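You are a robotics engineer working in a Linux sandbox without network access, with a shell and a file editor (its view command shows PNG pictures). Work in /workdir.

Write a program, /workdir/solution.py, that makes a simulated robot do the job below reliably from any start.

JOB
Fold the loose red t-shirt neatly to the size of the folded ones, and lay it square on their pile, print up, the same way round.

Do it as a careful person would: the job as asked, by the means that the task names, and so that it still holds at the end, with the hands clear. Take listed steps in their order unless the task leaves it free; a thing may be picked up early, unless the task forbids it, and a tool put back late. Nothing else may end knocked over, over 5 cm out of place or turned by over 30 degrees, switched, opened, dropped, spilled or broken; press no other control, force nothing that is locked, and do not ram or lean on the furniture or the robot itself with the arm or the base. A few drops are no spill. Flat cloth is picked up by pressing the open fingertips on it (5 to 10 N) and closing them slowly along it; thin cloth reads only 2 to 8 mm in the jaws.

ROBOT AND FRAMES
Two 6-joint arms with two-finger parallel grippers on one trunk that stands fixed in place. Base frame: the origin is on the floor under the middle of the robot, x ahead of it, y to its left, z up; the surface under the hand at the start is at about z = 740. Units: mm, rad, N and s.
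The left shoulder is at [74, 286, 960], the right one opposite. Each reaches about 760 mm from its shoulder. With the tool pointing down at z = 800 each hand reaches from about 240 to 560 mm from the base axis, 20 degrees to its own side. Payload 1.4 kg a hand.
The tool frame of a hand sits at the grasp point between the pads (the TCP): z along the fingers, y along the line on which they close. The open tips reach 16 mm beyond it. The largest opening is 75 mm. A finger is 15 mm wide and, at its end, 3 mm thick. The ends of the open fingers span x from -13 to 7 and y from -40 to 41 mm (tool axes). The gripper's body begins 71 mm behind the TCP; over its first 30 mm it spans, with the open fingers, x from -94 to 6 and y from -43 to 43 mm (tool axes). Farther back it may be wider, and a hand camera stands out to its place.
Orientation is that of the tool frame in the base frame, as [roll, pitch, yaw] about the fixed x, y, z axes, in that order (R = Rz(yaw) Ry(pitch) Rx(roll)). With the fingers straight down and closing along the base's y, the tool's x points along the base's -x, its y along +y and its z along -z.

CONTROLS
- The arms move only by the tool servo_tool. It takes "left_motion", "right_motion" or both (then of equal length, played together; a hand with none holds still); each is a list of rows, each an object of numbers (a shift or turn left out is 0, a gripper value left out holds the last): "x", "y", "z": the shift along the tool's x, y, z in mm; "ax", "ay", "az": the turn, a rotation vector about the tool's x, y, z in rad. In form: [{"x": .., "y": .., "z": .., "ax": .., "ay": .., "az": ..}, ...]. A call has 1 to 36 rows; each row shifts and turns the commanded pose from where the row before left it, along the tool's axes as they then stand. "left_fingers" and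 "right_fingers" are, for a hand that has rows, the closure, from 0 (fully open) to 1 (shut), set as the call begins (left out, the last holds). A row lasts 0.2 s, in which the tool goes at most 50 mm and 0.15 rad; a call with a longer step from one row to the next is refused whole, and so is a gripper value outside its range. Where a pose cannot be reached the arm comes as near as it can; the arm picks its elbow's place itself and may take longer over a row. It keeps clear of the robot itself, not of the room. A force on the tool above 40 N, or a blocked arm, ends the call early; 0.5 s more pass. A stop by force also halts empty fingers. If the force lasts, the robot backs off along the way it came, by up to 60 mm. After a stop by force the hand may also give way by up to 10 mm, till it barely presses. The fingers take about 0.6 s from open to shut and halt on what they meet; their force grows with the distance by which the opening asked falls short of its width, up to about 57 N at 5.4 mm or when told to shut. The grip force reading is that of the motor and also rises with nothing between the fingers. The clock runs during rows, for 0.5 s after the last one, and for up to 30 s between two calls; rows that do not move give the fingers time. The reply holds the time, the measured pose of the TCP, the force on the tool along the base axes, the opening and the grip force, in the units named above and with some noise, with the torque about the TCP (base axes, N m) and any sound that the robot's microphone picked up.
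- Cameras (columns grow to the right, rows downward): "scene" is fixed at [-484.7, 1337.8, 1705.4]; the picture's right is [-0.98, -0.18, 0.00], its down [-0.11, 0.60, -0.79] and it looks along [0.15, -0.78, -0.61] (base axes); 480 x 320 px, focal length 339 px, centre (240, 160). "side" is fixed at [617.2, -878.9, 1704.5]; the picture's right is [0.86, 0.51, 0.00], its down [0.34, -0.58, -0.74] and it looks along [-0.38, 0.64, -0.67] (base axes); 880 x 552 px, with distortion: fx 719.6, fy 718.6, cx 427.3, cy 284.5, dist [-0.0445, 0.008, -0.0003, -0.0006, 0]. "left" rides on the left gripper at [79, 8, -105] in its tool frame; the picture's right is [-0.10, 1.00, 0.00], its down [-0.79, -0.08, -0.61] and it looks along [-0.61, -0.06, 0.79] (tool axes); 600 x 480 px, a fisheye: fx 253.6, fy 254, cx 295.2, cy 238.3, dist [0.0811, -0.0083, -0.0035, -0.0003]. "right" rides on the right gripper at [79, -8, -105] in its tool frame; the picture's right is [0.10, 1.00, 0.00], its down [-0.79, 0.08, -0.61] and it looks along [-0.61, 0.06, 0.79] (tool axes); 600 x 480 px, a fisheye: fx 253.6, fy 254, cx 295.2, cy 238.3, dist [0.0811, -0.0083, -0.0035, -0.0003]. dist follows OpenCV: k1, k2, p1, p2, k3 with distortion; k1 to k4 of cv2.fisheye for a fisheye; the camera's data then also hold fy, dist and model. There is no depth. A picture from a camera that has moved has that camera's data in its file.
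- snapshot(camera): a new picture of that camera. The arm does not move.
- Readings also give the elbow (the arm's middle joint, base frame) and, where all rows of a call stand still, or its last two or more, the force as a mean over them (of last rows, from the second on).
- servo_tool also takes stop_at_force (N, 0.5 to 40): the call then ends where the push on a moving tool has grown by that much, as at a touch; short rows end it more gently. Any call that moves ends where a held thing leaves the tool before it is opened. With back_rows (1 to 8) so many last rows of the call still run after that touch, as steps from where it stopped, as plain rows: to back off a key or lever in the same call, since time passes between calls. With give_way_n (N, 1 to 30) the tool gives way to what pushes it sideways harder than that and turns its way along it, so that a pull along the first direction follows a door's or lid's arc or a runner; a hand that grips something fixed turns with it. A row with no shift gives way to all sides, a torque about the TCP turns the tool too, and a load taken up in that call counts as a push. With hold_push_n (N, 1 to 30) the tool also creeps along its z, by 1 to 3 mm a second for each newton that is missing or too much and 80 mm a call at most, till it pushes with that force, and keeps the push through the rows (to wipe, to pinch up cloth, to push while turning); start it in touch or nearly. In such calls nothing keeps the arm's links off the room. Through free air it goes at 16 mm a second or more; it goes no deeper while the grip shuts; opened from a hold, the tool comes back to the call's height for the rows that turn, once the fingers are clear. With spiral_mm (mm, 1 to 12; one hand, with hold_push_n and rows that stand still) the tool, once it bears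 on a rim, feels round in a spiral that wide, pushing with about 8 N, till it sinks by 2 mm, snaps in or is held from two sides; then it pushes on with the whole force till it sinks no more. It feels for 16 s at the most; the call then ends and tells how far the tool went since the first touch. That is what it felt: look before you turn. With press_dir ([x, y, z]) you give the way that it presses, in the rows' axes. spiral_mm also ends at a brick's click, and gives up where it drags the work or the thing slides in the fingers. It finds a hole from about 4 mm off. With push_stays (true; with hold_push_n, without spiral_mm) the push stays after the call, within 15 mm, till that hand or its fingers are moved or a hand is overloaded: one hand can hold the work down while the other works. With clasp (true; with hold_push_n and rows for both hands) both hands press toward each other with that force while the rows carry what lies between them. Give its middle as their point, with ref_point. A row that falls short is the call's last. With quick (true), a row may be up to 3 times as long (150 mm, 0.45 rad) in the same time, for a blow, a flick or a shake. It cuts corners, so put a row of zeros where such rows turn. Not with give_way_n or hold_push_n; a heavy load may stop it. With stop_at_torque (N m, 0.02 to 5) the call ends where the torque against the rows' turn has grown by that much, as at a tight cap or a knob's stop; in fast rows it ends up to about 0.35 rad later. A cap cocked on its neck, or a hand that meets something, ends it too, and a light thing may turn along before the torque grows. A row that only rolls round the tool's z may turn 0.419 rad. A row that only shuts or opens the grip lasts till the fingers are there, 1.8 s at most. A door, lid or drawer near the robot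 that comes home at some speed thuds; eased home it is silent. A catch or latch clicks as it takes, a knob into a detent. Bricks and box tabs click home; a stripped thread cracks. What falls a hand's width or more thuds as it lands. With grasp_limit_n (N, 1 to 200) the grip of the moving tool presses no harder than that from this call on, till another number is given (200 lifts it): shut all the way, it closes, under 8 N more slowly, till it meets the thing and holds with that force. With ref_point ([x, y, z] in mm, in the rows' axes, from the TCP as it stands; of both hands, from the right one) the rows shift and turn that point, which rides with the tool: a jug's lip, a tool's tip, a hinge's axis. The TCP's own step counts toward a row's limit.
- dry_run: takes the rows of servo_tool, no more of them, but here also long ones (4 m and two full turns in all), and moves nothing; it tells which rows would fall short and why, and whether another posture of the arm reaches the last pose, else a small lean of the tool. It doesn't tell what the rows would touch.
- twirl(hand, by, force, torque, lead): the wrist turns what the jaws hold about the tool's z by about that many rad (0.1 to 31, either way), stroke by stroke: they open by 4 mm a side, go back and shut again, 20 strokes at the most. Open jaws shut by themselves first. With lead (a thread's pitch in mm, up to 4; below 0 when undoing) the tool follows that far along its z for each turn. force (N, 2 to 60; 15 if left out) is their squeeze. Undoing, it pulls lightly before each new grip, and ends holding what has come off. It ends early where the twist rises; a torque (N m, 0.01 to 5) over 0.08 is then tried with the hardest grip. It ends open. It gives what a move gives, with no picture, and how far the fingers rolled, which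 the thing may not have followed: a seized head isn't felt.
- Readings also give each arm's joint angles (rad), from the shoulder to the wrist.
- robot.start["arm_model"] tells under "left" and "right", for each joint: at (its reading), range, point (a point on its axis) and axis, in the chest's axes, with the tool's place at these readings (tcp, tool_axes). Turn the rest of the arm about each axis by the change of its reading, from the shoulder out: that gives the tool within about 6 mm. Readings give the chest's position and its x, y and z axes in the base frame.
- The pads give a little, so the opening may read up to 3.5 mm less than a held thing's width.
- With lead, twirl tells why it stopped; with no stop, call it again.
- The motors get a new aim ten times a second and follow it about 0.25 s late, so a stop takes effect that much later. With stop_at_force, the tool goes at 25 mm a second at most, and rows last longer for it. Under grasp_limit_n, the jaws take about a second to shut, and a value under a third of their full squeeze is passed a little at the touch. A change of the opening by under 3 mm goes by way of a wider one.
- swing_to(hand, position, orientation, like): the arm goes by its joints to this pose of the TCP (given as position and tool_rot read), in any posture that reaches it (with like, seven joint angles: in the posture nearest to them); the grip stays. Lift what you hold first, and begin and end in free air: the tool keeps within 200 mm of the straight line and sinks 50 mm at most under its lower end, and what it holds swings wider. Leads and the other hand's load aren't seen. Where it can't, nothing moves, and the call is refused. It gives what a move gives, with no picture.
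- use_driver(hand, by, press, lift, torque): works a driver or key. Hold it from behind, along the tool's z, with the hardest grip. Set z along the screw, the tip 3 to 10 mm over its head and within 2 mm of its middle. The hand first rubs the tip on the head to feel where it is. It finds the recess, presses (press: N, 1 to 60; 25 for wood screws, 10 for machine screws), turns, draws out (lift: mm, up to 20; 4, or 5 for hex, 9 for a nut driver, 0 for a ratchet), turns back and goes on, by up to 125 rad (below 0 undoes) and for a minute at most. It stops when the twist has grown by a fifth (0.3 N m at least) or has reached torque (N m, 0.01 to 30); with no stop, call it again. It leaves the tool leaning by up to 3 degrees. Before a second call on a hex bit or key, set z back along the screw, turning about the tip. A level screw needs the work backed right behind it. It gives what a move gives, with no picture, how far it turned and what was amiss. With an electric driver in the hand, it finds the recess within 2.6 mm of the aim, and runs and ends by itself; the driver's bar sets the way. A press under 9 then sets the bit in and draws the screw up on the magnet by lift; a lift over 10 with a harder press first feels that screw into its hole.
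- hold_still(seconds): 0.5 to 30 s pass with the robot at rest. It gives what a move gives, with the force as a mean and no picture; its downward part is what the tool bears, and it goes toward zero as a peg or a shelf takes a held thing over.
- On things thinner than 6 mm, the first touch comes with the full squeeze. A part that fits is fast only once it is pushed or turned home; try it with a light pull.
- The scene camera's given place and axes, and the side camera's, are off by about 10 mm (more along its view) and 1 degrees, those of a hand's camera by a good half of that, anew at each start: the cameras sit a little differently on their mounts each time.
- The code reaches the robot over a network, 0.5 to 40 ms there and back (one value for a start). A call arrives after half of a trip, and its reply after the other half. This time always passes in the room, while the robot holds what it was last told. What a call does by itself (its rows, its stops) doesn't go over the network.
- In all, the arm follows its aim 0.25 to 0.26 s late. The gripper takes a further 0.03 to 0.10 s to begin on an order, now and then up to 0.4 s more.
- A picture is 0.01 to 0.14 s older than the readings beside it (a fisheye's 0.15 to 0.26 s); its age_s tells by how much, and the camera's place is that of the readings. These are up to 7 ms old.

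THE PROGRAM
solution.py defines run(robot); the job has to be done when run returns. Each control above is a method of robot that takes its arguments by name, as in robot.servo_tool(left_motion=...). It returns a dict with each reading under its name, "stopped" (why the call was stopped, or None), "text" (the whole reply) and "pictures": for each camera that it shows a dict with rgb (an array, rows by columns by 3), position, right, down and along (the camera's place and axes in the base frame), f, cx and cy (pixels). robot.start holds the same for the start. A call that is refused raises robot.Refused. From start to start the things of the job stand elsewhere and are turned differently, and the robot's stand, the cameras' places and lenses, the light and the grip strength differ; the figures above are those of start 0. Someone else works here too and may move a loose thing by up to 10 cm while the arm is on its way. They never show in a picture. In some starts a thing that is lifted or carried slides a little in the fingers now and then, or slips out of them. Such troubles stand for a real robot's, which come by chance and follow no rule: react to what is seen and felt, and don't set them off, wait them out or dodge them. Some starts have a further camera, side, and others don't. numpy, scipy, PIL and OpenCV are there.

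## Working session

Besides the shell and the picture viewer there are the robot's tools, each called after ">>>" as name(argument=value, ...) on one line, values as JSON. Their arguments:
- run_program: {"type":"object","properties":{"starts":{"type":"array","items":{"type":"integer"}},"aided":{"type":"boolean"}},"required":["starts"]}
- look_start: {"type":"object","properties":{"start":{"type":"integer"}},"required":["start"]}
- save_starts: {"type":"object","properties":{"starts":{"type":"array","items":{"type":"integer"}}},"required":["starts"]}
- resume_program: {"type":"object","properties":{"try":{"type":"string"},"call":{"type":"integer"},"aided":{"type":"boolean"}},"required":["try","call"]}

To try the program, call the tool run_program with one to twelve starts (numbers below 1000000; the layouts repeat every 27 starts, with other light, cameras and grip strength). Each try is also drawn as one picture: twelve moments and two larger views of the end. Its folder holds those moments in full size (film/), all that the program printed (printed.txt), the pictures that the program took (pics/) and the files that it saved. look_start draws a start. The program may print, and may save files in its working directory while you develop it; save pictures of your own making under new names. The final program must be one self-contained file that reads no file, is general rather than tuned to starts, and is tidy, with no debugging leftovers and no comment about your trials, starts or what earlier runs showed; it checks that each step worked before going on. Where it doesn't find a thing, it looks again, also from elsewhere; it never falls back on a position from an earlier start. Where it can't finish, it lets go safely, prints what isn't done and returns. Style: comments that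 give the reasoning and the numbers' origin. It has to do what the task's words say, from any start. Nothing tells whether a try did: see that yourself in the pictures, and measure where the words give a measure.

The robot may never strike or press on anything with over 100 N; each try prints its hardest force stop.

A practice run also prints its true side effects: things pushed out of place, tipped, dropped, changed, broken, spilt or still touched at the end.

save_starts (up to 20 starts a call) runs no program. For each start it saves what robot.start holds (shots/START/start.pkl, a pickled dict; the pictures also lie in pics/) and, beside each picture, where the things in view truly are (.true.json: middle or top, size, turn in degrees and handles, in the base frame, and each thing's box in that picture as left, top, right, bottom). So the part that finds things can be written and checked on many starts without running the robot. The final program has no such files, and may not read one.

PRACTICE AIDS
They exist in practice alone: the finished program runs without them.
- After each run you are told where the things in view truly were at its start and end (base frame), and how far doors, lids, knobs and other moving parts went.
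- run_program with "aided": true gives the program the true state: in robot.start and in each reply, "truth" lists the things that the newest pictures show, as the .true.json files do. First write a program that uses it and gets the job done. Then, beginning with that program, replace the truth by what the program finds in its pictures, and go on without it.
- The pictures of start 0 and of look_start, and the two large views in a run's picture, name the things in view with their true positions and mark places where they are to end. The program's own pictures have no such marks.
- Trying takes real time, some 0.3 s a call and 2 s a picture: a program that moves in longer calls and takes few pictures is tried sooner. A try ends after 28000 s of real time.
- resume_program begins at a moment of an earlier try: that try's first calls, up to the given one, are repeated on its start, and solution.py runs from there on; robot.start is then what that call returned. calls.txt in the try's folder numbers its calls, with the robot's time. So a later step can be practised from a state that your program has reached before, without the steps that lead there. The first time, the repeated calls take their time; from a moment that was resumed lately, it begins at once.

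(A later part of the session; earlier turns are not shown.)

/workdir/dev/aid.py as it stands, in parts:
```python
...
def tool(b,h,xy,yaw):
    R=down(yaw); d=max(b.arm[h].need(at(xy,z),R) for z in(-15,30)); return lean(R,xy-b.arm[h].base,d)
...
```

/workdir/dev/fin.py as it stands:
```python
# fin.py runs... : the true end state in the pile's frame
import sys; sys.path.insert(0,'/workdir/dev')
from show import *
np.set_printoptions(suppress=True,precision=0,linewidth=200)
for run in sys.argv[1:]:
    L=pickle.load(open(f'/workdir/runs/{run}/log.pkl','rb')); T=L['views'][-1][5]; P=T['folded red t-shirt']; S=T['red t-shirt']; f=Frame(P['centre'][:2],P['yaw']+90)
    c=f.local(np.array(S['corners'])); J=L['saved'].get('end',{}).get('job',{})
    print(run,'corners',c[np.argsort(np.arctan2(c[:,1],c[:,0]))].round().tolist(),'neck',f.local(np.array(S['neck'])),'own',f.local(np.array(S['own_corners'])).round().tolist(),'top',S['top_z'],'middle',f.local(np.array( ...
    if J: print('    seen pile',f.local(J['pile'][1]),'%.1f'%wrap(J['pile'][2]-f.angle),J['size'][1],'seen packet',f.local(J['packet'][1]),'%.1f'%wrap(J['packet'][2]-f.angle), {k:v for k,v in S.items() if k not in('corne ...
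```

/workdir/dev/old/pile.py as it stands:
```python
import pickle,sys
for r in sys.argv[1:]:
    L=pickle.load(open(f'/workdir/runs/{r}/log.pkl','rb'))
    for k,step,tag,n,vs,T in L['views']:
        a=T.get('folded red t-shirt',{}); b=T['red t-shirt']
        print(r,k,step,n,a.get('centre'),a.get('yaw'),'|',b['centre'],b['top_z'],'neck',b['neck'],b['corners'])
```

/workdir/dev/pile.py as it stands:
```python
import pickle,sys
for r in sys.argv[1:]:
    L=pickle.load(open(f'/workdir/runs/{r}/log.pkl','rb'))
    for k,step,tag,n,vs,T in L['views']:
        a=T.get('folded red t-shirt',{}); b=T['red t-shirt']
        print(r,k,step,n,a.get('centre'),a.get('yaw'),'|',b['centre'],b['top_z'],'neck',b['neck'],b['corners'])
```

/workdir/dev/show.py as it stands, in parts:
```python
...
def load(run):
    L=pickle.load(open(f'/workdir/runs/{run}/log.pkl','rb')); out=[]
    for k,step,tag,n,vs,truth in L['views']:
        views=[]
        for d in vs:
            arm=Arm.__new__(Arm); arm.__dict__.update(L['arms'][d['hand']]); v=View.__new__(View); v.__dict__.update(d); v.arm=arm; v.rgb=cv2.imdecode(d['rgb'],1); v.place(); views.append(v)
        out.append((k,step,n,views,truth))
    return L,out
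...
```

```bash
cd /workdir; python3 dev/pile.py 028_start20 028_start16; sed -n '/== put_on_pile/,$p' runs/028_start20/trace.txt | cut -c1-220
```

```text
028_start20 1 survey 3 [513.0, -401.0, 771.0] -90.0 | [452.0, 50.0, 744.0] 759.0 neck [645.0, 42.0, 742.0] [[321.0, -98.0, 752.0], [528.0, -210.0, 743.0], [635.0, 163.0, 746.0], [258.0, 244.0, 755.0]]
028_start20 2 survey 6 [513.0, -401.0, 771.0] -90.0 | [452.0, 50.0, 744.0] 759.0 neck [645.0, 42.0, 742.0] [[321.0, -98.0, 752.0], [528.0, -210.0, 743.0], [635.0, 163.0, 746.0], [258.0, 244.0, 755.0]]
028_start20 3 survey 9 [513.0, -401.0, 771.0] -90.0 | [452.0, 50.0, 744.0] 759.0 neck [645.0, 42.0, 742.0] [[321.0, -98.0, 752.0], [528.0, -210.0, 743.0], [635.0, 163.0, 746.0], [258.0, 244.0, 755.0]]
028_start20 4 survey 12 [513.0, -401.0, 771.0] -90.0 | [452.0, 50.0, 744.0] 759.0 neck [645.0, 42.0, 742.0] [[321.0, -98.0, 752.0], [528.0, -210.0, 743.0], [635.0, 163.0, 746.0], [258.0, 244.0, 755.0]]
028_start20 5 survey 15 [513.0, -401.0, 771.0] -90.0 | [452.0, 50.0, 744.0] 759.0 neck [645.0, 42.0, 742.0] [[321.0, -98.0, 752.0], [528.0, -210.0, 743.0], [635.0, 163.0, 746.0], [258.0, 244.0, 755.0]]
028_start20 6 survey 18 [513.0, -401.0, 771.0] -90.0 | [452.0, 50.0, 744.0] 759.0 neck [645.0, 42.0, 742.0] [[321.0, -98.0, 752.0], [528.0, -210.0, 743.0], [635.0, 163.0, 746.0], [258.0, 244.0, 755.0]]
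028_start20 7 survey 21 [513.0, -401.0, 771.0] -90.0 | [452.0, 50.0, 744.0] 759.0 neck [645.0, 42.0, 742.0] [[321.0, -98.0, 752.0], [528.0, -210.0, 743.0], [635.0, 163.0, 746.0], [258.0, 244.0, 755.0]]
028_start20 8 survey 24 [513.0, -401.0, 771.0] -90.0 | [452.0, 50.0, 744.0] 759.0 neck [645.0, 42.0, 742.0] [[321.0, -98.0, 752.0], [528.0, -210.0, 743.0], [635.0, 163.0, 746.0], [258.0, 244.0, 755.0]]
028_start20 9 survey 27 [513.0, -401.0, 771.0] -90.0 | [452.0, 50.0, 744.0] 759.0 neck [645.0, 42.0, 742.0] [[321.0, -98.0, 752.0], [528.0, -210.0, 743.0], [635.0, 163.0, 746.0], [258.0, 244.0, 755.0]]
028_start20 10 survey 30 [513.0, -401.0, 771.0] -90.0 | [452.0, 50.0, 744.0] 759.0 neck [645.0, 42.0, 742.0] [[321.0, -98.0, 752.0], [528.0, -210.0, 743.0], [635.0, 163.0, 746.0], [258.0, 244.0, 755.0]]
028_start20 11 survey 32 [513.0, -401.0, 771.0] -90.0 | [452.0, 50.0, 744.0] 759.0 neck [645.0, 42.0, 742.0] [[321.0, -98.0, 752.0], [528.0, -210.0, 743.0], [635.0, 163.0, 746.0], [258.0, 244.0, 755.0]]
028_start20 12 survey 34 [513.0, -401.0, 771.0] -90.0 | [452.0, 50.0, 744.0] 759.0 neck [645.0, 42.0, 742.0] [[321.0, -98.0, 752.0], [528.0, -210.0, 743.0], [635.0, 163.0, 746.0], [258.0, 244.0, 755.0]]
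028_start20 13 first_fold 37 [513.0, -401.0, 771.0] -90.0 | [452.0, 50.0, 744.0] 759.0 neck [645.0, 42.0, 742.0] [[321.0, -98.0, 752.0], [528.0, -210.0, 743.0], [635.0, 163.0, 746.0], [258.0, 244.0, 755.0]]
028_start20 14 first_fold 49 [513.0, -401.0, 771.0] -90.0 | [495.0, 1.0, 744.0] 758.0 neck [615.0, -149.0, 742.0] [[299.0, 3.0, 751.0], [350.0, -227.0, 743.0], [701.0, -61.0, 744.0], [511.0, 275.0, 755.0]]
028_start20 15 first_fold 51 [513.0, -401.0, 771.0] -90.0 | [495.0, 1.0, 744.0] 758.0 neck [615.0, -149.0, 742.0] [[299.0, 3.0, 751.0], [350.0, -227.0, 743.0], [701.0, -61.0, 744.0], [511.0, 275.0, 755.0]]
028_start20 16 first_fold 55 [513.0, -401.0, 771.0] -90.0 | [495.0, 2.0, 744.0] 758.0 neck [615.0, -149.0, 742.0] [[299.0, 3.0, 751.0], [350.0, -227.0, 743.0], [701.0, -61.0, 745.0], [511.0, 275.0, 755.0]]
028_start20 17 first_fold 68 [513.0, -401.0, 771.0] -90.0 | [468.0, 9.0, 744.0] 763.0 neck [564.0, -150.0, 742.0] [[227.0, 95.0, 743.0], [359.0, -219.0, 742.0], [657.0, -70.0, 744.0], [476.0, 296.0, 744.0]]
028_start20 18 first_fold 70 [513.0, -401.0, 771.0] -90.0 | [468.0, 9.0, 744.0] 763.0 neck [564.0, -150.0, 742.0] [[227.0, 95.0, 743.0], [359.0, -219.0, 742.0], [657.0, -70.0, 744.0], [476.0, 296.0, 744.0]]
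028_start20 19 first_fold 74 [513.0, -401.0, 771.0] -90.0 | [468.0, 9.0, 744.0] 763.0 neck [564.0, -150.0, 742.0] [[227.0, 95.0, 743.0], [359.0, -219.0, 742.0], [657.0, -70.0, 744.0], [476.0, 296.0, 744.0]]
028_start20 20 first_fold 83 [513.0, -401.0, 771.0] -90.0 | [504.0, -8.0, 744.0] 760.0 neck [520.0, -205.0, 742.0] [[286.0, -102.0, 742.0], [608.0, -208.0, 743.0], [623.0, 208.0, 741.0], [390.0, 235.0, 742.0]]
028_start20 21 first_fold 86 [513.0, -401.0, 771.0] -90.0 | [503.0, -8.0, 744.0] 759.0 neck [521.0, -204.0, 742.0] [[287.0, -102.0, 742.0], [611.0, -205.0, 751.0], [625.0, 211.0, 745.0], [390.0, 234.0, 742.0]]
028_start20 22 first_fold 90 [513.0, -401.0, 771.0] -90.0 | [503.0, -8.0, 744.0] 760.0 neck [521.0, -204.0, 742.0] [[287.0, -102.0, 742.0], [617.0, -202.0, 746.0], [626.0, 210.0, 750.0], [390.0, 234.0, 742.0]]
028_start20 23 second_fold 93 [513.0, -401.0, 771.0] -90.0 | [503.0, -8.0, 744.0] 760.0 neck [521.0, -204.0, 742.0] [[287.0, -102.0, 742.0], [617.0, -202.0, 746.0], [626.0, 210.0, 750.0], [390.0, 234.0, 742.0]]
028_start20 24 second_fold 98 [513.0, -401.0, 771.0] -90.0 | [503.0, -8.0, 744.0] 760.0 neck [521.0, -204.0, 742.0] [[285.0, -103.0, 741.0], [617.0, -202.0, 746.0], [626.0, 210.0, 750.0], [390.0, 234.0, 742.0]]
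028_start20 25 second_fold 104 [513.0, -401.0, 771.0] -90.0 | [524.0, -5.0, 747.0] 773.0 neck [517.0, -200.0, 742.0] [[437.0, 230.0, 745.0], [429.0, -190.0, 744.0], [613.0, -198.0, 745.0], [619.0, 214.0, 750.0]]
028_start20 26 second_fold 107 [513.0, -401.0, 771.0] -90.0 | [523.0, -5.0, 746.0] 767.0 neck [517.0, -200.0, 742.0] [[436.0, 230.0, 742.0], [429.0, -190.0, 743.0], [613.0, -198.0, 745.0], [619.0, 214.0, 750.0]]
028_start20 27 second_fold 112 [513.0, -401.0, 771.0] -90.0 | [523.0, -5.0, 746.0] 766.0 neck [517.0, -200.0, 742.0] [[436.0, 230.0, 742.0], [429.0, -190.0, 743.0], [613.0, -198.0, 745.0], [619.0, 214.0, 750.0]]
028_start20 28 turn_strip 115 [513.0, -401.0, 771.0] -90.0 | [523.0, -5.0, 746.0] 766.0 neck [517.0, -200.0, 742.0] [[436.0, 230.0, 742.0], [429.0, -190.0, 743.0], [613.0, -198.0, 745.0], [619.0, 214.0, 750.0]]
028_start20 29 turn_strip 125 [513.0, -401.0, 771.0] -90.0 | [450.0, 7.0, 747.0] 764.0 neck [256.0, 2.0, 742.0] [[267.0, 90.0, 743.0], [260.0, -94.0, 746.0], [669.0, -69.0, 750.0], [677.0, 112.0, 742.0]]
028_start20 30 cross_fold 127 [513.0, -401.0, 771.0] -90.0 | [450.0, 7.0, 747.0] 764.0 neck [256.0, 2.0, 742.0] [[267.0, 90.0, 743.0], [260.0, -94.0, 746.0], [669.0, -69.0, 750.0], [677.0, 112.0, 742.0]]
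028_start20 31 cross_fold 131 [513.0, -401.0, 771.0] -90.0 | [450.0, 7.0, 746.0] 765.0 neck [256.0, 2.0, 742.0] [[269.0, 86.0, 744.0], [260.0, -94.0, 746.0], [669.0, -69.0, 750.0], [677.0, 112.0, 742.0]]
028_start20 32 cross_fold 136 [513.0, -401.0, 771.0] -90.0 | [442.0, 14.0, 747.0] 776.0 neck [259.0, 20.0, 762.0] [[274.0, 94.0, 753.0], [248.0, -79.0, 750.0], [664.0, -68.0, 751.0], [672.0, 115.0, 742.0]]
028_start20 33 cross_fold 140 [513.0, -401.0, 771.0] -90.0 | [442.0, 14.0, 747.0] 776.0 neck [259.0, 20.0, 762.0] [[274.0, 94.0, 753.0], [250.0, -79.0, 750.0], [664.0, -68.0, 751.0], [672.0, 115.0, 742.0]]
028_start20 34 cross_fold 147 [513.0, -401.0, 771.0] -90.0 | [580.0, 13.0, 754.0] 800.0 neck [610.0, 20.0, 790.0] [[472.0, 94.0, 756.0], [501.0, -86.0, 753.0], [693.0, -69.0, 748.0], [686.0, 116.0, 742.0]]
028_start20 35 cross_fold 150 [513.0, -401.0, 771.0] -90.0 | [580.0, 13.0, 753.0] 797.0 neck [619.0, 19.0, 771.0] [[471.0, 94.0, 753.0], [500.0, -86.0, 751.0], [692.0, -69.0, 749.0], [686.0, 116.0, 742.0]]
028_start20 36 cross_fold 155 [513.0, -401.0, 771.0] -90.0 | [583.0, 14.0, 752.0] 788.0 neck [677.0, 26.0, 746.0] [[472.0, 95.0, 754.0], [501.0, -87.0, 750.0], [694.0, -70.0, 747.0], [686.0, 116.0, 742.0]]
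028_start20 37 cross_fold 158 [513.0, -401.0, 771.0] -90.0 | [583.0, 14.0, 752.0] 788.0 neck [677.0, 26.0, 746.0] [[472.0, 95.0, 754.0], [501.0, -87.0, 750.0], [694.0, -70.0, 747.0], [686.0, 116.0, 742.0]]
028_start20 38 cross_fold 161 [513.0, -401.0, 771.0] -90.0 | [583.0, 14.0, 752.0] 788.0 neck [677.0, 26.0, 746.0] [[472.0, 95.0, 754.0], [501.0, -87.0, 750.0], [694.0, -70.0, 747.0], [686.0, 116.0, 742.0]]
028_start20 39 put_on_pile 163 [513.0, -401.0, 771.0] -90.0 | [583.0, 14.0, 752.0] 788.0 neck [677.0, 26.0, 746.0] [[472.0, 95.0, 754.0], [501.0, -87.0, 750.0], [694.0, -70.0, 747.0], [686.0, 116.0, 742.0]]
028_start20 40 put_on_pile 165 [513.0, -401.0, 771.0] -90.0 | [583.0, 14.0, 752.0] 788.0 neck [677.0, 26.0, 746.0] [[472.0, 95.0, 754.0], [501.0, -87.0, 750.0], [694.0, -70.0, 747.0], [686.0, 116.0, 742.0]]
028_start20 41 put_on_pile 167 [513.0, -401.0, 771.0] -90.0 | [583.0, 14.0, 752.0] 788.0 neck [677.0, 26.0, 746.0] [[472.0, 95.0, 754.0], [501.0, -87.0, 750.0], [694.0, -70.0, 747.0], [686.0, 116.0, 742.0]]
028_start20 42 put_on_pile 172 [513.0, -401.0, 771.0] -90.0 | [583.0, 14.0, 752.0] 788.0 neck [677.0, 26.0, 746.0] [[472.0, 95.0, 754.0], [500.0, -87.0, 749.0], [694.0, -70.0, 747.0], [686.0, 116.0, 742.0]]
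028_start20 43 put_on_pile 178 [513.0, -401.0, 771.0] -90.0 | [644.0, -138.0, 760.0] 817.0 neck [710.0, -72.0, 746.0] [[509.0, -146.0, 753.0], [627.0, -240.0, 794.0], [783.0, -135.0, 746.0], [662.0, 8.0, 742.0]]
028_start20 44 put_on_pile 182 [483.0, -427.0, 771.0] -100.0 | [628.0, -311.0, 765.0] 829.0 neck [714.0, -282.0, 746.0] [[501.0, -263.0, 754.0], [572.0, -400.0, 813.0], [754.0, -369.0, 745.0], [705.0, -188.0, 742.0]]
028_start20 45 put_on_pile 186 [483.0, -427.0, 771.0] -100.0 | [511.0, -416.0, 791.0] 814.0 neck [602.0, -430.0, 785.0] [[409.0, -470.0, 805.0], [601.0, -522.0, 783.0], [641.0, -345.0, 761.0], [429.0, -308.0, 786.0]]
028_start20 46 put_on_pile 189 [483.0, -427.0, 771.0] -100.0 | [511.0, -416.0, 792.0] 814.0 neck [602.0, -430.0, 785.0] [[410.0, -471.0, 808.0], [601.0, -522.0, 783.0], [641.0, -345.0, 761.0], [429.0, -308.0, 786.0]]
028_start20 47 put_on_pile 190 [483.0, -427.0, 771.0] -100.0 | [511.0, -416.0, 792.0] 814.0 neck [602.0, -430.0, 785.0] [[410.0, -471.0, 808.0], [601.0, -522.0, 783.0], [640.0, -345.0, 761.0], [429.0, -308.0, 786.0]]
028_start20 48 put_on_pile 192 [483.0, -427.0, 771.0] -100.0 | [511.0, -416.0, 791.0] 814.0 neck [602.0, -430.0, 785.0] [[414.0, -489.0, 802.0], [601.0, -522.0, 783.0], [640.0, -345.0, 760.0], [429.0, -308.0, 786.0]]
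028_start20 49 put_on_pile 196 [483.0, -427.0, 771.0] -100.0 | [511.0, -416.0, 791.0] 814.0 neck [602.0, -430.0, 785.0] [[413.0, -490.0, 799.0], [601.0, -522.0, 783.0], [640.0, -345.0, 760.0], [429.0, -308.0, 786.0]]
028_start20 50 put_on_pile 198 [483.0, -427.0, 771.0] -100.0 | [511.0, -416.0, 791.0] 814.0 neck [602.0, -430.0, 785.0] [[413.0, -490.0, 799.0], [601.0, -522.0, 783.0], [640.0, -345.0, 760.0], [429.0, -308.0, 786.0]]
028_start16 1 survey 3 [427.0, -305.0, 771.0] -96.0 | [491.0, 146.0, 744.0] 759.0 neck [678.0, 95.0, 742.0] [[331.0, 32.0, 752.0], [508.0, -124.0, 743.0], [695.0, 216.0, 746.0], [346.0, 379.0, 755.0]]
028_start16 2 survey 6 [427.0, -305.0, 771.0] -96.0 | [491.0, 146.0, 744.0] 759.0 neck [678.0, 95.0, 742.0] [[331.0, 32.0, 752.0], [508.0, -124.0, 743.0], [695.0, 216.0, 746.0], [346.0, 379.0, 755.0]]
028_start16 3 survey 9 [427.0, -305.0, 771.0] -96.0 | [491.0, 146.0, 744.0] 759.0 neck [678.0, 95.0, 742.0] [[331.0, 32.0, 752.0], [508.0, -124.0, 743.0], [695.0, 216.0, 746.0], [346.0, 379.0, 755.0]]
028_start16 4 survey 12 [427.0, -305.0, 771.0] -96.0 | [491.0, 146.0, 744.0] 759.0 neck [678.0, 95.0, 742.0] [[331.0, 32.0, 752.0], [508.0, -124.0, 743.0], [695.0, 216.0, 746.0], [346.0, 379.0, 755.0]]
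028_start16 5 survey 15 [427.0, -305.0, 771.0] -96.0 | [491.0, 146.0, 744.0] 759.0 neck [678.0, 95.0, 742.0] [[331.0, 32.0, 752.0], [508.0, -124.0, 743.0], [695.0, 216.0, 746.0], [346.0, 379.0, 755.0]]
028_start16 6 survey 18 [427.0, -305.0, 771.0] -96.0 | [491.0, 146.0, 744.0] 759.0 neck [678.0, 95.0, 742.0] [[331.0, 32.0, 752.0], [508.0, -124.0, 743.0], [695.0, 216.0, 746.0], [346.0, 379.0, 755.0]]
028_start16 7 survey 21 [427.0, -305.0, 771.0] -96.0 | [491.0, 146.0, 744.0] 759.0 neck [678.0, 95.0, 742.0] [[331.0, 32.0, 752.0], [508.0, -124.0, 743.0], [695.0, 216.0, 746.0], [346.0, 379.0, 755.0]]
028_start16 8 survey 24 [427.0, -305.0, 771.0] -96.0 | [491.0, 146.0, 744.0] 759.0 neck [678.0, 95.0, 742.0] [[331.0, 32.0, 752.0], [508.0, -124.0, 743.0], [695.0, 216.0, 746.0], [346.0, 379.0, 755.0]]
028_start16 9 survey 27 [427.0, -305.0, 771.0] -96.0 | [491.0, 146.0, 744.0] 759.0 neck [678.0, 95.0, 742.0] [[331.0, 32.0, 752.0], [508.0, -124.0, 743.0], [695.0, 216.0, 746.0], [346.0, 379.0, 755.0]]
028_start16 10 survey 30 [427.0, -305.0, 771.0] -96.0 | [491.0, 146.0, 744.0] 759.0 neck [678.0, 95.0, 742.0] [[331.0, 32.0, 752.0], [508.0, -124.0, 743.0], [695.0, 216.0, 746.0], [346.0, 379.0, 755.0]]
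028_start16 11 survey 32 [427.0, -305.0, 771.0] -96.0 | [491.0, 146.0, 744.0] 759.0 neck [678.0, 95.0, 742.0] [[331.0, 32.0, 752.0], [508.0, -124.0, 743.0], [695.0, 216.0, 746.0], [346.0, 379.0, 755.0]]
028_start16 12 survey 34 [427.0, -305.0, 771.0] -96.0 | [491.0, 146.0, 744.0] 759.0 neck [678.0, 95.0, 742.0] [[331.0, 32.0, 752.0], [508.0, -124.0, 743.0], [695.0, 216.0, 746.0], [346.0, 379.0, 755.0]]
028_start16 13 first_fold 37 [427.0, -305.0, 771.0] -96.0 | [491.0, 146.0, 744.0] 759.0 neck [678.0, 95.0, 742.0] [[331.0, 32.0, 752.0], [508.0, -124.0, 743.0], [695.0, 216.0, 746.0], [346.0, 379.0, 755.0]]
028_start16 14 first_fold 47 [427.0, -305.0, 771.0] -96.0 | [494.0, 63.0, 744.0] 758.0 neck [615.0, -86.0, 742.0] [[296.0, 64.0, 751.0], [350.0, -166.0, 743.0], [700.0, 2.0, 744.0], [509.0, 337.0, 755.0]]
028_start16 15 first_fold 49 [427.0, -305.0, 771.0] -96.0 | [494.0, 63.0, 744.0] 758.0 neck [615.0, -86.0, 742.0] [[296.0, 64.0, 751.0], [350.0, -166.0, 743.0], [700.0, 2.0, 744.0], [509.0, 337.0, 755.0]]
028_start16 16 first_fold 53 [427.0, -305.0, 771.0] -96.0 | [494.0, 63.0, 744.0] 758.0 neck [615.0, -86.0, 742.0] [[296.0, 64.0, 751.0], [350.0, -166.0, 742.0], [700.0, 2.0, 744.0], [509.0, 337.0, 755.0]]
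028_start16 17 first_fold 66 [427.0, -305.0, 771.0] -96.0 | [471.0, 66.0, 744.0] 762.0 neck [580.0, -94.0, 742.0] [[227.0, 153.0, 742.0], [357.0, -162.0, 742.0], [667.0, -13.0, 744.0], [477.0, 354.0, 743.0]]
028_start16 18 first_fold 68 [427.0, -305.0, 771.0] -96.0 | [471.0, 66.0, 744.0] 762.0 neck [580.0, -94.0, 742.0] [[227.0, 153.0, 742.0], [357.0, -162.0, 742.0], [667.0, -13.0, 744.0], [477.0, 354.0, 743.0]]
028_start16 19 first_fold 72 [427.0, -305.0, 771.0] -96.0 | [471.0, 66.0, 744.0] 762.0 neck [580.0, -94.0, 742.0] [[227.0, 153.0, 742.0], [357.0, -162.0, 742.0], [667.0, -13.0, 744.0], [477.0, 354.0, 743.0]]
028_start16 20 first_fold 81 [427.0, -305.0, 771.0] -96.0 | [504.0, 46.0, 744.0] 760.0 neck [526.0, -152.0, 742.0] [[281.0, -45.0, 742.0], [617.0, -149.0, 742.0], [621.0, 267.0, 742.0], [386.0, 285.0, 742.0]]
028_start16 21 first_fold 84 [427.0, -305.0, 771.0] -96.0 | [503.0, 46.0, 744.0] 760.0 neck [525.0, -151.0, 742.0] [[281.0, -45.0, 742.0], [611.0, -148.0, 749.0], [623.0, 269.0, 745.0], [386.0, 284.0, 742.0]]
028_start16 22 first_fold 88 [427.0, -305.0, 771.0] -96.0 | [504.0, 46.0, 744.0] 762.0 neck [525.0, -151.0, 742.0] [[281.0, -45.0, 742.0], [617.0, -147.0, 750.0], [624.0, 269.0, 749.0], [386.0, 284.0, 742.0]]
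028_start16 23 second_fold 91 [427.0, -305.0, 771.0] -96.0 | [504.0, 46.0, 744.0] 762.0 neck [525.0, -151.0, 742.0] [[281.0, -45.0, 742.0], [617.0, -147.0, 750.0], [624.0, 269.0, 749.0], [386.0, 284.0, 742.0]]
028_start16 24 second_fold 97 [427.0, -305.0, 771.0] -96.0 | [504.0, 46.0, 744.0] 762.0 neck [525.0, -151.0, 742.0] [[288.0, -55.0, 741.0], [617.0, -147.0, 750.0], [624.0, 269.0, 749.0], [387.0, 284.0, 742.0]]
028_start16 25 second_fold 103 [427.0, -305.0, 771.0] -96.0 | [524.0, 50.0, 747.0] 772.0 neck [520.0, -147.0, 742.0] [[438.0, 283.0, 748.0], [432.0, -136.0, 743.0], [612.0, -142.0, 751.0], [619.0, 273.0, 748.0]]
028_start16 26 second_fold 106 [427.0, -305.0, 771.0] -96.0 | [523.0, 50.0, 746.0] 770.0 neck [520.0, -147.0, 742.0] [[435.0, 283.0, 746.0], [432.0, -136.0, 742.0], [612.0, -142.0, 751.0], [619.0, 273.0, 748.0]]
028_start16 27 second_fold 111 [427.0, -305.0, 771.0] -96.0 | [523.0, 50.0, 746.0] 763.0 neck [520.0, -147.0, 742.0] [[435.0, 283.0, 745.0], [432.0, -136.0, 742.0], [612.0, -142.0, 751.0], [619.0, 273.0, 748.0]]
028_start16 28 turn_strip 114 [427.0, -305.0, 771.0] -96.0 | [523.0, 50.0, 746.0] 763.0 neck [520.0, -147.0, 742.0] [[435.0, 283.0, 745.0], [432.0, -136.0, 742.0], [612.0, -142.0, 751.0], [619.0, 273.0, 748.0]]
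028_start16 29 turn_strip 125 [427.0, -305.0, 771.0] -96.0 | [448.0, 60.0, 746.0] 763.0 neck [251.0, 60.0, 742.0] [[264.0, 148.0, 742.0], [255.0, -32.0, 751.0], [671.0, -27.0, 751.0], [681.0, 156.0, 744.0]]
028_start16 30 cross_fold 127 [427.0, -305.0, 771.0] -96.0 | [448.0, 60.0, 746.0] 763.0 neck [251.0, 60.0, 742.0] [[264.0, 148.0, 742.0], [255.0, -32.0, 751.0], [671.0, -27.0, 751.0], [681.0, 156.0, 744.0]]
028_start16 31 cross_fold 132 [427.0, -305.0, 771.0] -96.0 | [448.0, 60.0, 746.0] 763.0 neck [251.0, 60.0, 742.0] [[264.0, 147.0, 743.0], [255.0, -32.0, 751.0], [671.0, -27.0, 751.0], [681.0, 156.0, 744.0]]
028_start16 32 cross_fold 137 [427.0, -305.0, 771.0] -96.0 | [433.0, 67.0, 748.0] 783.0 neck [252.0, 72.0, 769.0] [[268.0, 153.0, 752.0], [239.0, -20.0, 756.0], [657.0, -22.0, 751.0], [665.0, 161.0, 744.0]]
028_start16 33 cross_fold 141 [427.0, -305.0, 771.0] -96.0 | [433.0, 67.0, 748.0] 783.0 neck [253.0, 72.0, 770.0] [[268.0, 154.0, 752.0], [244.0, -24.0, 757.0], [657.0, -22.0, 751.0], [665.0, 161.0, 744.0]]
028_start16 34 cross_fold 148 [427.0, -305.0, 771.0] -96.0 | [582.0, 65.0, 753.0] 806.0 neck [622.0, 69.0, 795.0] [[481.0, 154.0, 757.0], [496.0, -35.0, 749.0], [690.0, -19.0, 747.0], [681.0, 168.0, 743.0]]
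028_start16 35 cross_fold 151 [427.0, -305.0, 771.0] -96.0 | [582.0, 65.0, 753.0] 807.0 neck [670.0, 70.0, 778.0] [[480.0, 154.0, 756.0], [495.0, -35.0, 748.0], [690.0, -19.0, 747.0], [681.0, 168.0, 743.0]]
028_start16 36 cross_fold 156 [427.0, -305.0, 771.0] -96.0 | [584.0, 65.0, 752.0] 779.0 neck [678.0, 70.0, 746.0] [[479.0, 154.0, 756.0], [495.0, -35.0, 748.0], [685.0, -26.0, 773.0], [681.0, 168.0, 742.0]]
028_start16 37 cross_fold 159 [427.0, -305.0, 771.0] -96.0 | [584.0, 65.0, 752.0] 779.0 neck [678.0, 70.0, 746.0] [[479.0, 154.0, 756.0], [495.0, -35.0, 748.0], [685.0, -26.0, 773.0], [681.0, 168.0, 742.0]]
028_start16 38 cross_fold 162 [427.0, -305.0, 771.0] -96.0 | [584.0, 65.0, 752.0] 779.0 neck [678.0, 70.0, 746.0] [[479.0, 154.0, 756.0], [495.0, -35.0, 748.0], [685.0, -26.0, 773.0], [681.0, 168.0, 742.0]]
028_start16 39 put_on_pile 164 [427.0, -305.0, 771.0] -96.0 | [584.0, 65.0, 752.0] 779.0 neck [678.0, 70.0, 746.0] [[479.0, 154.0, 756.0], [495.0, -35.0, 748.0], [685.0, -26.0, 773.0], [681.0, 168.0, 742.0]]
028_start16 40 put_on_pile 166 [427.0, -305.0, 771.0] -96.0 | [584.0, 65.0, 752.0] 779.0 neck [678.0, 70.0, 746.0] [[479.0, 154.0, 756.0], [495.0, -35.0, 748.0], [685.0, -26.0, 773.0], [681.0, 168.0, 742.0]]
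028_start16 41 put_on_pile 168 [427.0, -305.0, 771.0] -96.0 | [584.0, 65.0, 752.0] 779.0 neck [678.0, 70.0, 746.0] [[479.0, 154.0, 756.0], [495.0, -35.0, 748.0], [685.0, -26.0, 773.0], [681.0, 168.0, 742.0]]
028_start16 42 put_on_pile 172 [427.0, -305.0, 771.0] -96.0 | [584.0, 65.0, 751.0] 779.0 neck [678.0, 70.0, 746.0] [[479.0, 154.0, 755.0], [494.0, -35.0, 747.0], [685.0, -26.0, 773.0], [681.0, 168.0, 742.0]]
028_start16 43 put_on_pile 178 [427.0, -305.0, 771.0] -96.0 | [598.0, -67.0, 759.0] 816.0 neck [673.0, -11.0, 747.0] [[461.0, -56.0, 756.0], [586.0, -174.0, 816.0], [737.0, -88.0, 767.0], [617.0, 74.0, 742.0]]
028_start16 44 put_on_pile 182 [427.0, -305.0, 771.0] -96.0 | [546.0, -218.0, 768.0] 829.0 neck [632.0, -188.0, 747.0] [[421.0, -176.0, 758.0], [508.0, -318.0, 829.0], [669.0, -284.0, 762.0], [605.0, -90.0, 743.0]]
028_start16 45 put_on_pile 186 [427.0, -305.0, 771.0] -96.0 | [423.0, -314.0, 792.0] 816.0 neck [519.0, -336.0, 791.0] [[319.0, -375.0, 808.0], [494.0, -438.0, 790.0], [550.0, -236.0, 782.0], [345.0, -201.0, 791.0]]
028_start16 46 put_on_pile 189 [427.0, -305.0, 771.0] -96.0 | [422.0, -314.0, 792.0] 816.0 neck [518.0, -337.0, 791.0] [[318.0, -373.0, 807.0], [492.0, -439.0, 790.0], [550.0, -237.0, 782.0], [345.0, -200.0, 791.0]]
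028_start16 47 put_on_pile 190 [427.0, -305.0, 771.0] -96.0 | [422.0, -314.0, 792.0] 816.0 neck [518.0, -337.0, 791.0] [[318.0, -373.0, 807.0], [492.0, -439.0, 790.0], [550.0, -237.0, 782.0], [345.0, -200.0, 791.0]]
028_start16 48 put_on_pile 192 [427.0, -305.0, 771.0] -96.0 | [422.0, -313.0, 792.0] 816.0 neck [518.0, -337.0, 791.0] [[311.0, -379.0, 798.0], [492.0, -439.0, 789.0], [550.0, -237.0, 782.0], [345.0, -200.0, 791.0]]
028_start16 49 put_on_pile 196 [427.0, -305.0, 771.0] -96.0 | [422.0, -313.0, 792.0] 816.0 neck [518.0, -337.0, 791.0] [[311.0, -379.0, 797.0], [492.0, -439.0, 789.0], [550.0, -237.0, 782.0], [345.0, -200.0, 791.0]]
028_start16 50 put_on_pile 198 [427.0, -305.0, 771.0] -96.0 | [422.0, -313.0, 792.0] 816.0 neck [518.0, -337.0, 791.0] [[311.0, -379.0, 797.0], [492.0, -439.0, 789.0], [550.0, -237.0, 782.0], [345.0, -200.0, 791.0]]
== put_on_pile after call 161
162 t=181.3 r=1814 put_on_pile.find_pile.look_down.travel | r n5 [ 511 -389  253] off[-9  2 -1] F[-3  1 -2] g75.2 
164 t=185.7 r=1823 put_on_pile.find_pile.look_down.travel | r n17 [ 507 -425  255] off[-4  0  1] F[-1  0 -1] g75.2 
166 t=189.1 r=1831 put_on_pile.pinch.approach.travel | r n9 [505 -93  78] off[-8 -5  4] F[-2  0  0] g46.0 
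    drift right [513.6 -87.5] [-3.4 12. ]
168 t=190.5 r=1835 put_on_pile.pinch.pinch.touch.travel | r n2 [509 -79  30] off[-2 -3  7] F[0 0 0] g46.0 
169 t=191.3 r=1841 put_on_pile.pinch.pinch.touch.settle | r n1 [506 -78  18] off[-5 -5  3] F[-1 -1  0] g46.0 
170 t=192.0 r=1853 put_on_pile.pinch.pinch.touch.settle | r n1 [511 -75  19] off[-4 -4  3] F[-2  0  0] g46.0 
171 t=194.1 r=1878 put_on_pile.pinch.pinch.touch.stay.stay | r n8 [511 -72   7] off[-4 -1 -9] F[-4 -2  3] g46.0 
173 t=197.5 r=1912 put_on_pile.pinch.pinch.stay.stay | r n1 [524 -59   6] off[  9  11 -11] F[-2 -1  5] g6.4 
174 t=198.2 r=1920 put_on_pile.pinch.pinch.lift_off | r n1 [521 -60   8] off[ 7 10 -9] F[3 1 1] g6.4 
175 t=199.4 r=1933 put_on_pile | r n3 [513 -80  53] off[-10  -5 -12] F[ 2  0 -1] g6.4 
176 t=202.6 r=1971 put_on_pile | r n13 [ 643 -228   54] off[-12  -2 -10] F[ 1  0 -1] g6.0 
    model [ 635.2 -118.1] 54.71925128362712
    side picture, call 179
180 t=205.6 r=2045 put_on_pile | r n10 [ 592 -395   70] off[-10   2 -14] F[-2  2  0] g6.0 
    model [ 620.8 -289.1] 34.96674823459559
    side picture, call 183
184 t=209.3 r=2156 put_on_pile | r n13 [ 426 -477   55] off[-3 -2 -4] F[ 2 -1  2] g6.0 
    model [ 512.7 -404.2] -5.181998589239214
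    side picture, call 187
188 t=210.5 r=2189 put_on_pile.settle | r n1 [ 427 -477   58] off[-4 -4 -3] F[0 0 0] g6.0 
191 t=212.3 r=2233 put_on_pile.stay.stay | r n1 [ 425 -475   56] off[-6 -3 -5] F[1 0 0] g36.0 
    side picture, call 193
194 t=213.5 r=2258 put_on_pile | r n1 [ 403 -488   81] off[ -9   0 -10] F[ 0  1 -1] g36.0 
195 t=217.0 r=2264 put_on_pile.look_down.travel | r n14 [ 514 -392  242] off[ -9  -3 -11] F[-2  0 -1] g75.2 
197 t=221.4 r=2274 put_on_pile.look_down.travel | r n17 [ 509 -429  249] off[-6 -5 -5] F[0 1 0] g75.2 
    side picture, call 199
    result [-11.3 -14. ] -8.981226779772925 [240.3 206.9] [215.6 183.7]
    {'level': 20.0, 'free': [-311.0, 373.0], 'front': 198.0, 'pile': ([511.0, -404.0], -1.2), 'size': [215.6, 183.7], 'shirt': ([529.0, -207.0], -94.7), 'strip': ([467.0, 5.0], 183.5), 'packet': ([499.0, -418.0], -10.2)}
    TRUTH ('own_corners', [[631.0, -395.0, 769.0], [602.0, -464.0, 797.0], [574.0, -394.0, 790.0], [483.0, -418.0, 789.0]]) ('neck', [602.0, -430.0, 785.0]) ('top_z', 814.0) ('corners', [[413.0, -490.0, 799.0], [601.0, -
```

```bash
cd /workdir; cat dev/show.py | head -60; RAW=1 python3 dev/show.py a 4 1 'put_on_pile 4[3-7]' 028_start20; python3 -c "
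import cv2; im=cv2.imread('/workdir/view/a.png'); print(im.shape)"
```

```text
# show.py out cols mm_per_px regex runs... : plan views of a run's looks ("step k" matched by regex); env BOX=x0,x1,y0,y1  H=height RAW=1
import sys,re,os,pickle
exec(''.join(open('/workdir/dev/%s.py'%f).read() for f in('p0_base','p1_view','p2_motion','p3_shapes')))
def load(run):
    L=pickle.load(open(f'/workdir/runs/{run}/log.pkl','rb')); out=[]
    for k,step,tag,n,vs,truth in L['views']:
        views=[]
        for d in vs:
            arm=Arm.__new__(Arm); arm.__dict__.update(L['arms'][d['hand']]); v=View.__new__(View); v.__dict__.update(d); v.arm=arm; v.rgb=cv2.imdecode(d['rgb'],1); v.place(); views.append(v)
        out.append((k,step,n,views,truth))
    return L,out
def colours(v):
    r,g,b=cv2.split(cv2.GaussianBlur(v.rgb.astype(np.float32),(0,0),0.9)); v.red=(r-g)/(r+g+14); v.blue=(b-r)/(b+r+14)-(0.65*getattr(v.arm,'table_blue',.12)-0.025); v.light=g; return v
def ortho(v,h,X,Y):
    cells=np.stack(np.meshgrid(X,Y,[TABLE+h],indexing='ij'),-1)[:,:,0]
    px=v.project(cells).astype(np.float32); free=cv2.remap(v.unhidden().astype(np.float32),px,None,cv2.INTER_LINEAR)>.99
    d=np.linalg.norm(cells-v.position,axis=-1); im=cv2.remap(v.rgb,px,None,cv2.INTER_CUBIC).astype(np.float32)
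    red=(im[...,0]>1.5*im[...,1])&free
    if red.sum()>50: im*=200/np.percentile(im[...,0][red],70)
    return np.clip(im,0,255).astype(np.uint8),np.where(free,d/(v.position[2]-TABLE)*d,1e9)
def mosaic(views,h,box,s):
    X=np.arange(box[1],box[0],-s); Y=np.arange(box[3],box[2],-s); o=[ortho(v,h,X,Y) for v in views]
    w=np.array([a[1] for a in o]); im=np.take_along_axis(np.array([a[0] for a in o]),w.argmin(0)[None,...,None],0)[0]; im[w.min(0)>1e8]=0
    im=np.ascontiguousarray(im[...,::-1])
    for x in range(0,900,100):
        for y in range(-800,700,100):
            c=(int((box[3]-y)/s),int((box[1]-x)/s)); cv2.drawMarker(im,c,(0,255,255) if y==0 and x==400 else (255,255,255),cv2.MARKER_CROSS,5)
    return im
def sheet(ims,cols,out):
    H=max(i.shape[0] for i in ims); W=max(i.shape[1] for i in ims); ims=[np.pad(i,((0,H-i.shape[0]+2),(0,W-i.shape[1]+2),(0,0))) for i in ims]
    while len(ims)%cols: ims.append(ims[0]*0)
    cv2.imwrite(out,np.vstack([np.hstack(ims[i:i+cols]) for i in range(0,len(ims),cols)]))
if __name__=='__main__':
    out,cols,s,rx=sys.argv[1],int(sys.argv[2]),float(sys.argv[3]),sys.argv[4]; ims=[]
    box=[float(x) for x in os.environ.get('BOX','130,760,-340,380').split(',')]
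    for run in sys.argv[5:]:
        L,looks=load(run); last={}
        for k,step,n,views,truth in looks: last[step]=k
        for k,step,n,views,truth in looks:
            name=f"{step} {k}"+(' last' if last[step]==k else '')
            if not re.search(rx,name): continue
            if os.environ.get('RAW'):
                for v in views:
                    x0,y0,x1,y1=[int(x) for x in os.environ.get('CROP','100,40,500,360').split(',')]
                    im=v.rgb[y0:y1,x0:x1,::-1].astype(np.float32); im=(255*np.clip(im/np.percentile(im,99.5),0,1)**.75).astype(np.uint8); im=cv2.resize(im,None,fx=1/s,fy=1/s,interpolation=cv2.INTER_CUBIC)
                    cv2.putText(im,f'{run[:3]}/{run[9:]} {name} {v.hand[0]}',(4,14),0,0.45,(0,255,255),1); ims.append(im)
                continue
            im=mosaic(views,float(os.environ.get('H',6)),box,s); cv2.putText(im,f'{run[:3]}/{run[9:]} {name}',(4,14),0,0.45,(0,255,255),1); ims.append(im)
    sheet(ims,cols,'/workdir/view/'+out+'.png')
(644, 1608, 3)
```

```bash
cd /workdir; RAW=1 CROP=0,0,600,480 python3 dev/show.py a 4 1.7 'put_on_pile 4[3-6]' 028_start20
```

```text
(no output)
```

View /workdir/view/a.png

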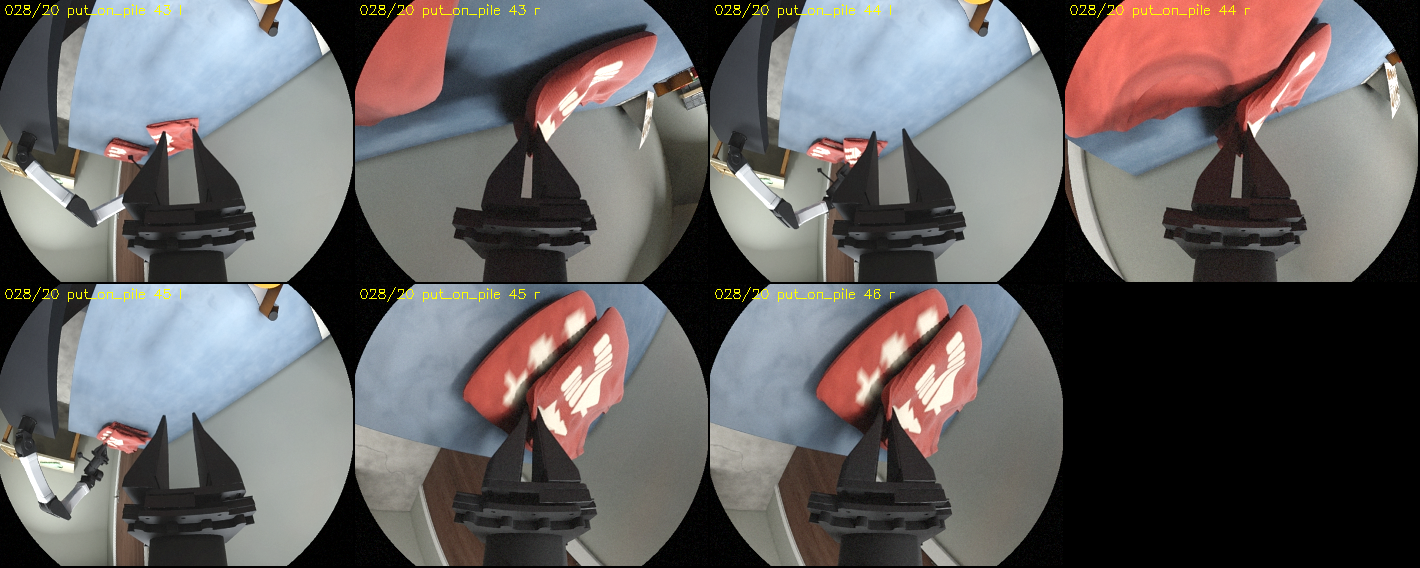

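```bash
cd /workdir; cat > /tmp/c.py <<'E'
import sys; sys.path.insert(0,'/workdir/dev')
from show import *
np.set_printoptions(suppress=True,precision=2,linewidth=200)
for run in sys.argv[1:]:
    L,looks=load(run)
    for k,step,n,views,T in looks:
        if step!='put_on_pile': continue
        for v in views:
            if v.hand=='right' and v.gap<40: print(run,k,n,'tcp',(v.tcp-[0,0,740]).round(),'cam',(v.position-[0,0,740]).round(),'z',v.tool[:,2],'x',v.tool[:,0],'q',v.q)
E
python3 /tmp/c.py 028_start20 028_start16 025_start21 025_start9; cat dev/treach.py; python3 dev/fin.py 025_start21 025_start9 028_start16 022_start37
```

```text
028_start20 43 178 tcp [ 634. -240.   61.] cam [ 532. -323.   74.] z [ 0.41  0.66 -0.63] x [-0.81 -0.06 -0.59] q [-0.09  1.18  0.88  0.57  0.81 -0.19]
028_start20 44 182 tcp [ 584. -400.   82.] cam [ 464. -454.  115.] z [ 0.44  0.56 -0.7 ] x [-0.9   0.22 -0.39] q [-0.39  1.16  0.81  0.91  0.81 -0.19]
028_start20 45 186 tcp [ 424. -474.   72.] cam [ 310. -466.  147.] z [ 0.45  0.43 -0.78] x [-0.61  0.79  0.09] q [-0.73  0.78  1.6   0.71  0.9   0.23]
028_start20 46 189 tcp [ 425. -474.   76.] cam [ 312. -465.  150.] z [ 0.45  0.43 -0.78] x [-0.61  0.79  0.08] q [-0.72  0.77  1.6   0.71  0.9   0.24]
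028_start20 47 190 tcp [ 425. -474.   76.] cam [ 312. -465.  150.] z [ 0.45  0.43 -0.78] x [-0.61  0.79  0.08] q [-0.72  0.77  1.6   0.71  0.9   0.24]
028_start20 48 192 tcp [ 422. -472.   74.] cam [ 309. -464.  149.] z [ 0.44  0.43 -0.78] x [-0.61  0.79  0.09] q [-0.73  0.77  1.61  0.71  0.9   0.24]
028_start16 43 178 tcp [ 579. -170.   75.] cam [ 477. -225.  128.] z [ 0.23  0.62 -0.75] x [-0.97  0.14 -0.18] q [0.04 1.1  0.95 0.77 0.92 0.23]
028_start16 44 182 tcp [ 501. -316.   88.] cam [ 401. -343.  165.] z [ 0.22  0.55 -0.81] x [-0.92  0.39  0.02] q [-0.27  0.88  1.31  0.87  0.94  0.15]
028_start16 45 186 tcp [ 319. -378.   71.] cam [ 219. -337.  148.] z [ 0.52  0.31 -0.8 ] x [-0.51  0.86  0.  ] q [-0.71  0.25  2.47  0.18  0.96  0.4 ]
028_start16 46 189 tcp [ 319. -375.   71.] cam [ 220. -334.  148.] z [ 0.51  0.31 -0.8 ] x [-0.5   0.86  0.01] q [-0.7   0.25  2.48  0.18  0.96  0.42]
028_start16 47 190 tcp [ 319. -375.   71.] cam [ 220. -334.  148.] z [ 0.51  0.31 -0.8 ] x [-0.5   0.86  0.01] q [-0.7   0.25  2.48  0.18  0.96  0.42]
028_start16 48 192 tcp [ 319. -374.   71.] cam [ 220. -333.  148.] z [ 0.51  0.31 -0.8 ] x [-0.5   0.87  0.02] q [-0.7   0.25  2.48  0.17  0.97  0.43]
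025_start21 41 169 tcp [483. -86.  72.] cam [ 374. -106.  165.] z [ 0.27  0.5  -0.82] x [-0.9   0.44 -0.02] q [0.26 0.72 1.7  0.28 1.14 0.81]
025_start21 42 173 tcp [ 392. -256.   89.] cam [ 285. -278.  185.] z [ 0.26  0.51 -0.82] x [-0.9   0.44 -0.01] q [-0.18  0.42  2.09  0.44  0.99  0.33]
025_start21 43 177 tcp [ 280. -401.   69.] cam [ 170. -412.  162.] z [ 0.32  0.48 -0.81] x [-0.85  0.53 -0.02] q [-0.79  0.41  2.21  0.65  0.96 -0.28]
025_start21 44 181 tcp [ 286. -396.   68.] cam [ 176. -407.  162.] z [ 0.32  0.48 -0.81] x [-0.85  0.53 -0.02] q [-0.76  0.41  2.21  0.64  0.96 -0.25]
025_start21 45 182 tcp [ 286. -396.   68.] cam [ 176. -407.  162.] z [ 0.32  0.48 -0.81] x [-0.85  0.53 -0.02] q [-0.76  0.41  2.21  0.64  0.96 -0.25]
025_start21 46 184 tcp [ 286. -396.   68.] cam [ 176. -407.  162.] z [ 0.32  0.49 -0.81] x [-0.85  0.53 -0.02] q [-0.76  0.41  2.21  0.64  0.96 -0.25]
025_start9 49 201 tcp [ 560. -211.   72.] cam [ 469. -270.  147.] z [ 0.18  0.57 -0.8 ] x [-0.98  0.11 -0.14] q [-0.02  1.09  0.95  0.89  0.95  0.1 ]
025_start9 50 205 tcp [ 479. -385.   93.] cam [ 386. -424.  180.] z [ 0.2   0.54 -0.82] x [-0.95  0.3  -0.04] q [-0.41  0.91  1.21  1.06  0.96 -0.13]
025_start9 51 209 tcp [ 335. -496.   74.] cam [ 235. -492.  158.] z [ 0.41  0.4  -0.82] x [-0.77  0.64 -0.07] q [-0.88  0.63  1.8   0.77  0.96 -0.23]
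025_start9 52 212 tcp [ 337. -495.   71.] cam [ 236. -491.  156.] z [ 0.41  0.4  -0.82] x [-0.77  0.64 -0.08] q [-0.87  0.63  1.8   0.75  0.96 -0.22]
025_start9 53 213 tcp [ 337. -495.   71.] cam [ 236. -491.  156.] z [ 0.41  0.4  -0.82] x [-0.77  0.64 -0.08] q [-0.87  0.63  1.8   0.75  0.96 -0.22]
025_start9 54 215 tcp [ 336. -494.   70.] cam [ 235. -490.  155.] z [ 0.41  0.4  -0.82] x [-0.76  0.64 -0.07] q [-0.88  0.63  1.81  0.75  0.96 -0.22]
import sys,pickle,importlib.util,numpy as np,os; os.chdir('/tmp')
sp=importlib.util.spec_from_file_location('m','/workdir/solution.py'); m=importlib.util.module_from_spec(sp); sp.loader.exec_module(m)
from scipy.spatial.transform import Rotation as Rot
np.set_printoptions(suppress=True,precision=2,linewidth=200)
class Fake:
    def __init__(s,S,verbose=False):
        s.verbose=verbose; s.job=m.restore(s,S); H=s.job.hands; s.H=H; s.p={h:list(H.sent[h]) for h in m.HANDS}; s.q={h:np.array(H.reading[h+'_joint angles']) for h in m.HANDS}; s.worst=9
    def servo_tool(s,**a):
        for h in s.p:
            A=s.H.arms[h]
            for i,r in enumerate(a.get(h+'_motion',[])):
                d=np.array([r[k] for k in 'xyz']); w=np.array([r[k] for k in('ax','ay','az')])
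                s.p[h][0]=s.p[h][0]+s.p[h][1]@d; s.p[h][1]=s.p[h][1]@Rot.from_rotvec(w).as_matrix()
                q=s.q[h][A.used]=A.angles(*s.p[h],s.q[h][A.used]); margin=np.minimum(q-A.range[:,0],A.range[:,1]-q); s.worst=min(s.worst,margin.min())
                if s.verbose: print(h,i+1,s.p[h][0].round(),'q',q,'margin %.2f'%margin.min(),margin.argmin(),'tilt %.0f'%np.degrees(np.arccos(-s.p[h][1][2,2])),np.array(A.posture(*s.p[h])))
        o=dict(stopped=None,text='')
        for h,(p,R) in s.p.items(): o[h+'_position']=list(p); o[h+'_tool_rot']=list(Rot.from_matrix(R).as_euler('xyz')); o[h+'_joint angles']=s.q[h].copy()
        return o
if __name__=='__main__':
    S=pickle.load(open('/workdir/runs/025_start20/log.pkl','rb'))['saved']['put_on_pile']; F=Fake(S,True); m.Hands.look=lambda s,h=0:[]
    print(F.H.arms['right'].range,F.H.arms['right'].wrist,F.H.arms['right'].links); F.job.look_down(F.job.pile.origin)
025_start21 corners [[-99.0, -103.0], [94.0, -94.0], [62.0, 108.0], [-122.0, 78.0]] neck [90.  9.] own [[65.0, 46.0], [82.0, -31.0], [20.0, 32.0], [-28.0, 35.0]] top 817.0 middle [-19.  -1.]
    seen pile [-4. -1.] -0.5 [215. 182.] seen packet [-10.  -3.] 4.3 {'lies_open': 0.29}
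025_start9 corners [[-103.0, -93.0], [92.0, -86.0], [82.0, 96.0], [-114.0, 78.0]] neck [96. 11.] own [[79.0, 23.0], [88.0, -30.0], [28.0, 34.0], [-11.0, 30.0]] top 817.0 middle [-12.  -1.]
    seen pile [-4. -2.] -0.8 [214. 182.] seen packet [-5. -7.] 1.7 {'lies_open': 0.27}
028_start16 corners [[-108.0, -86.0], [79.0, -126.0], [115.0, 80.0], [-93.0, 96.0]] neck [ 94. -22.] own [[108.0, 27.0], [89.0, -41.0], [50.0, 24.0], [16.0, -37.0]] top 816.0 middle [-4. -8.]
    seen pile [-5. -0.] -1.8 [216. 182.] seen packet [ -4. -12.] -6.8 {'lies_open': 0.29}
022_start37 corners [[-82.0, -108.0], [117.0, -83.0], [89.0, 107.0], [-96.0, 90.0]] neck [110.  10.] own [[74.0, 38.0], [105.0, -28.0], [14.0, 50.0], [14.0, -16.0]] top 833.0 middle [-4. 10.]
    seen pile [-10.  -2.] -0.3 [217. 184.] seen packet [-4.  2.] 6.5 {'lies_open': 0.29}
```

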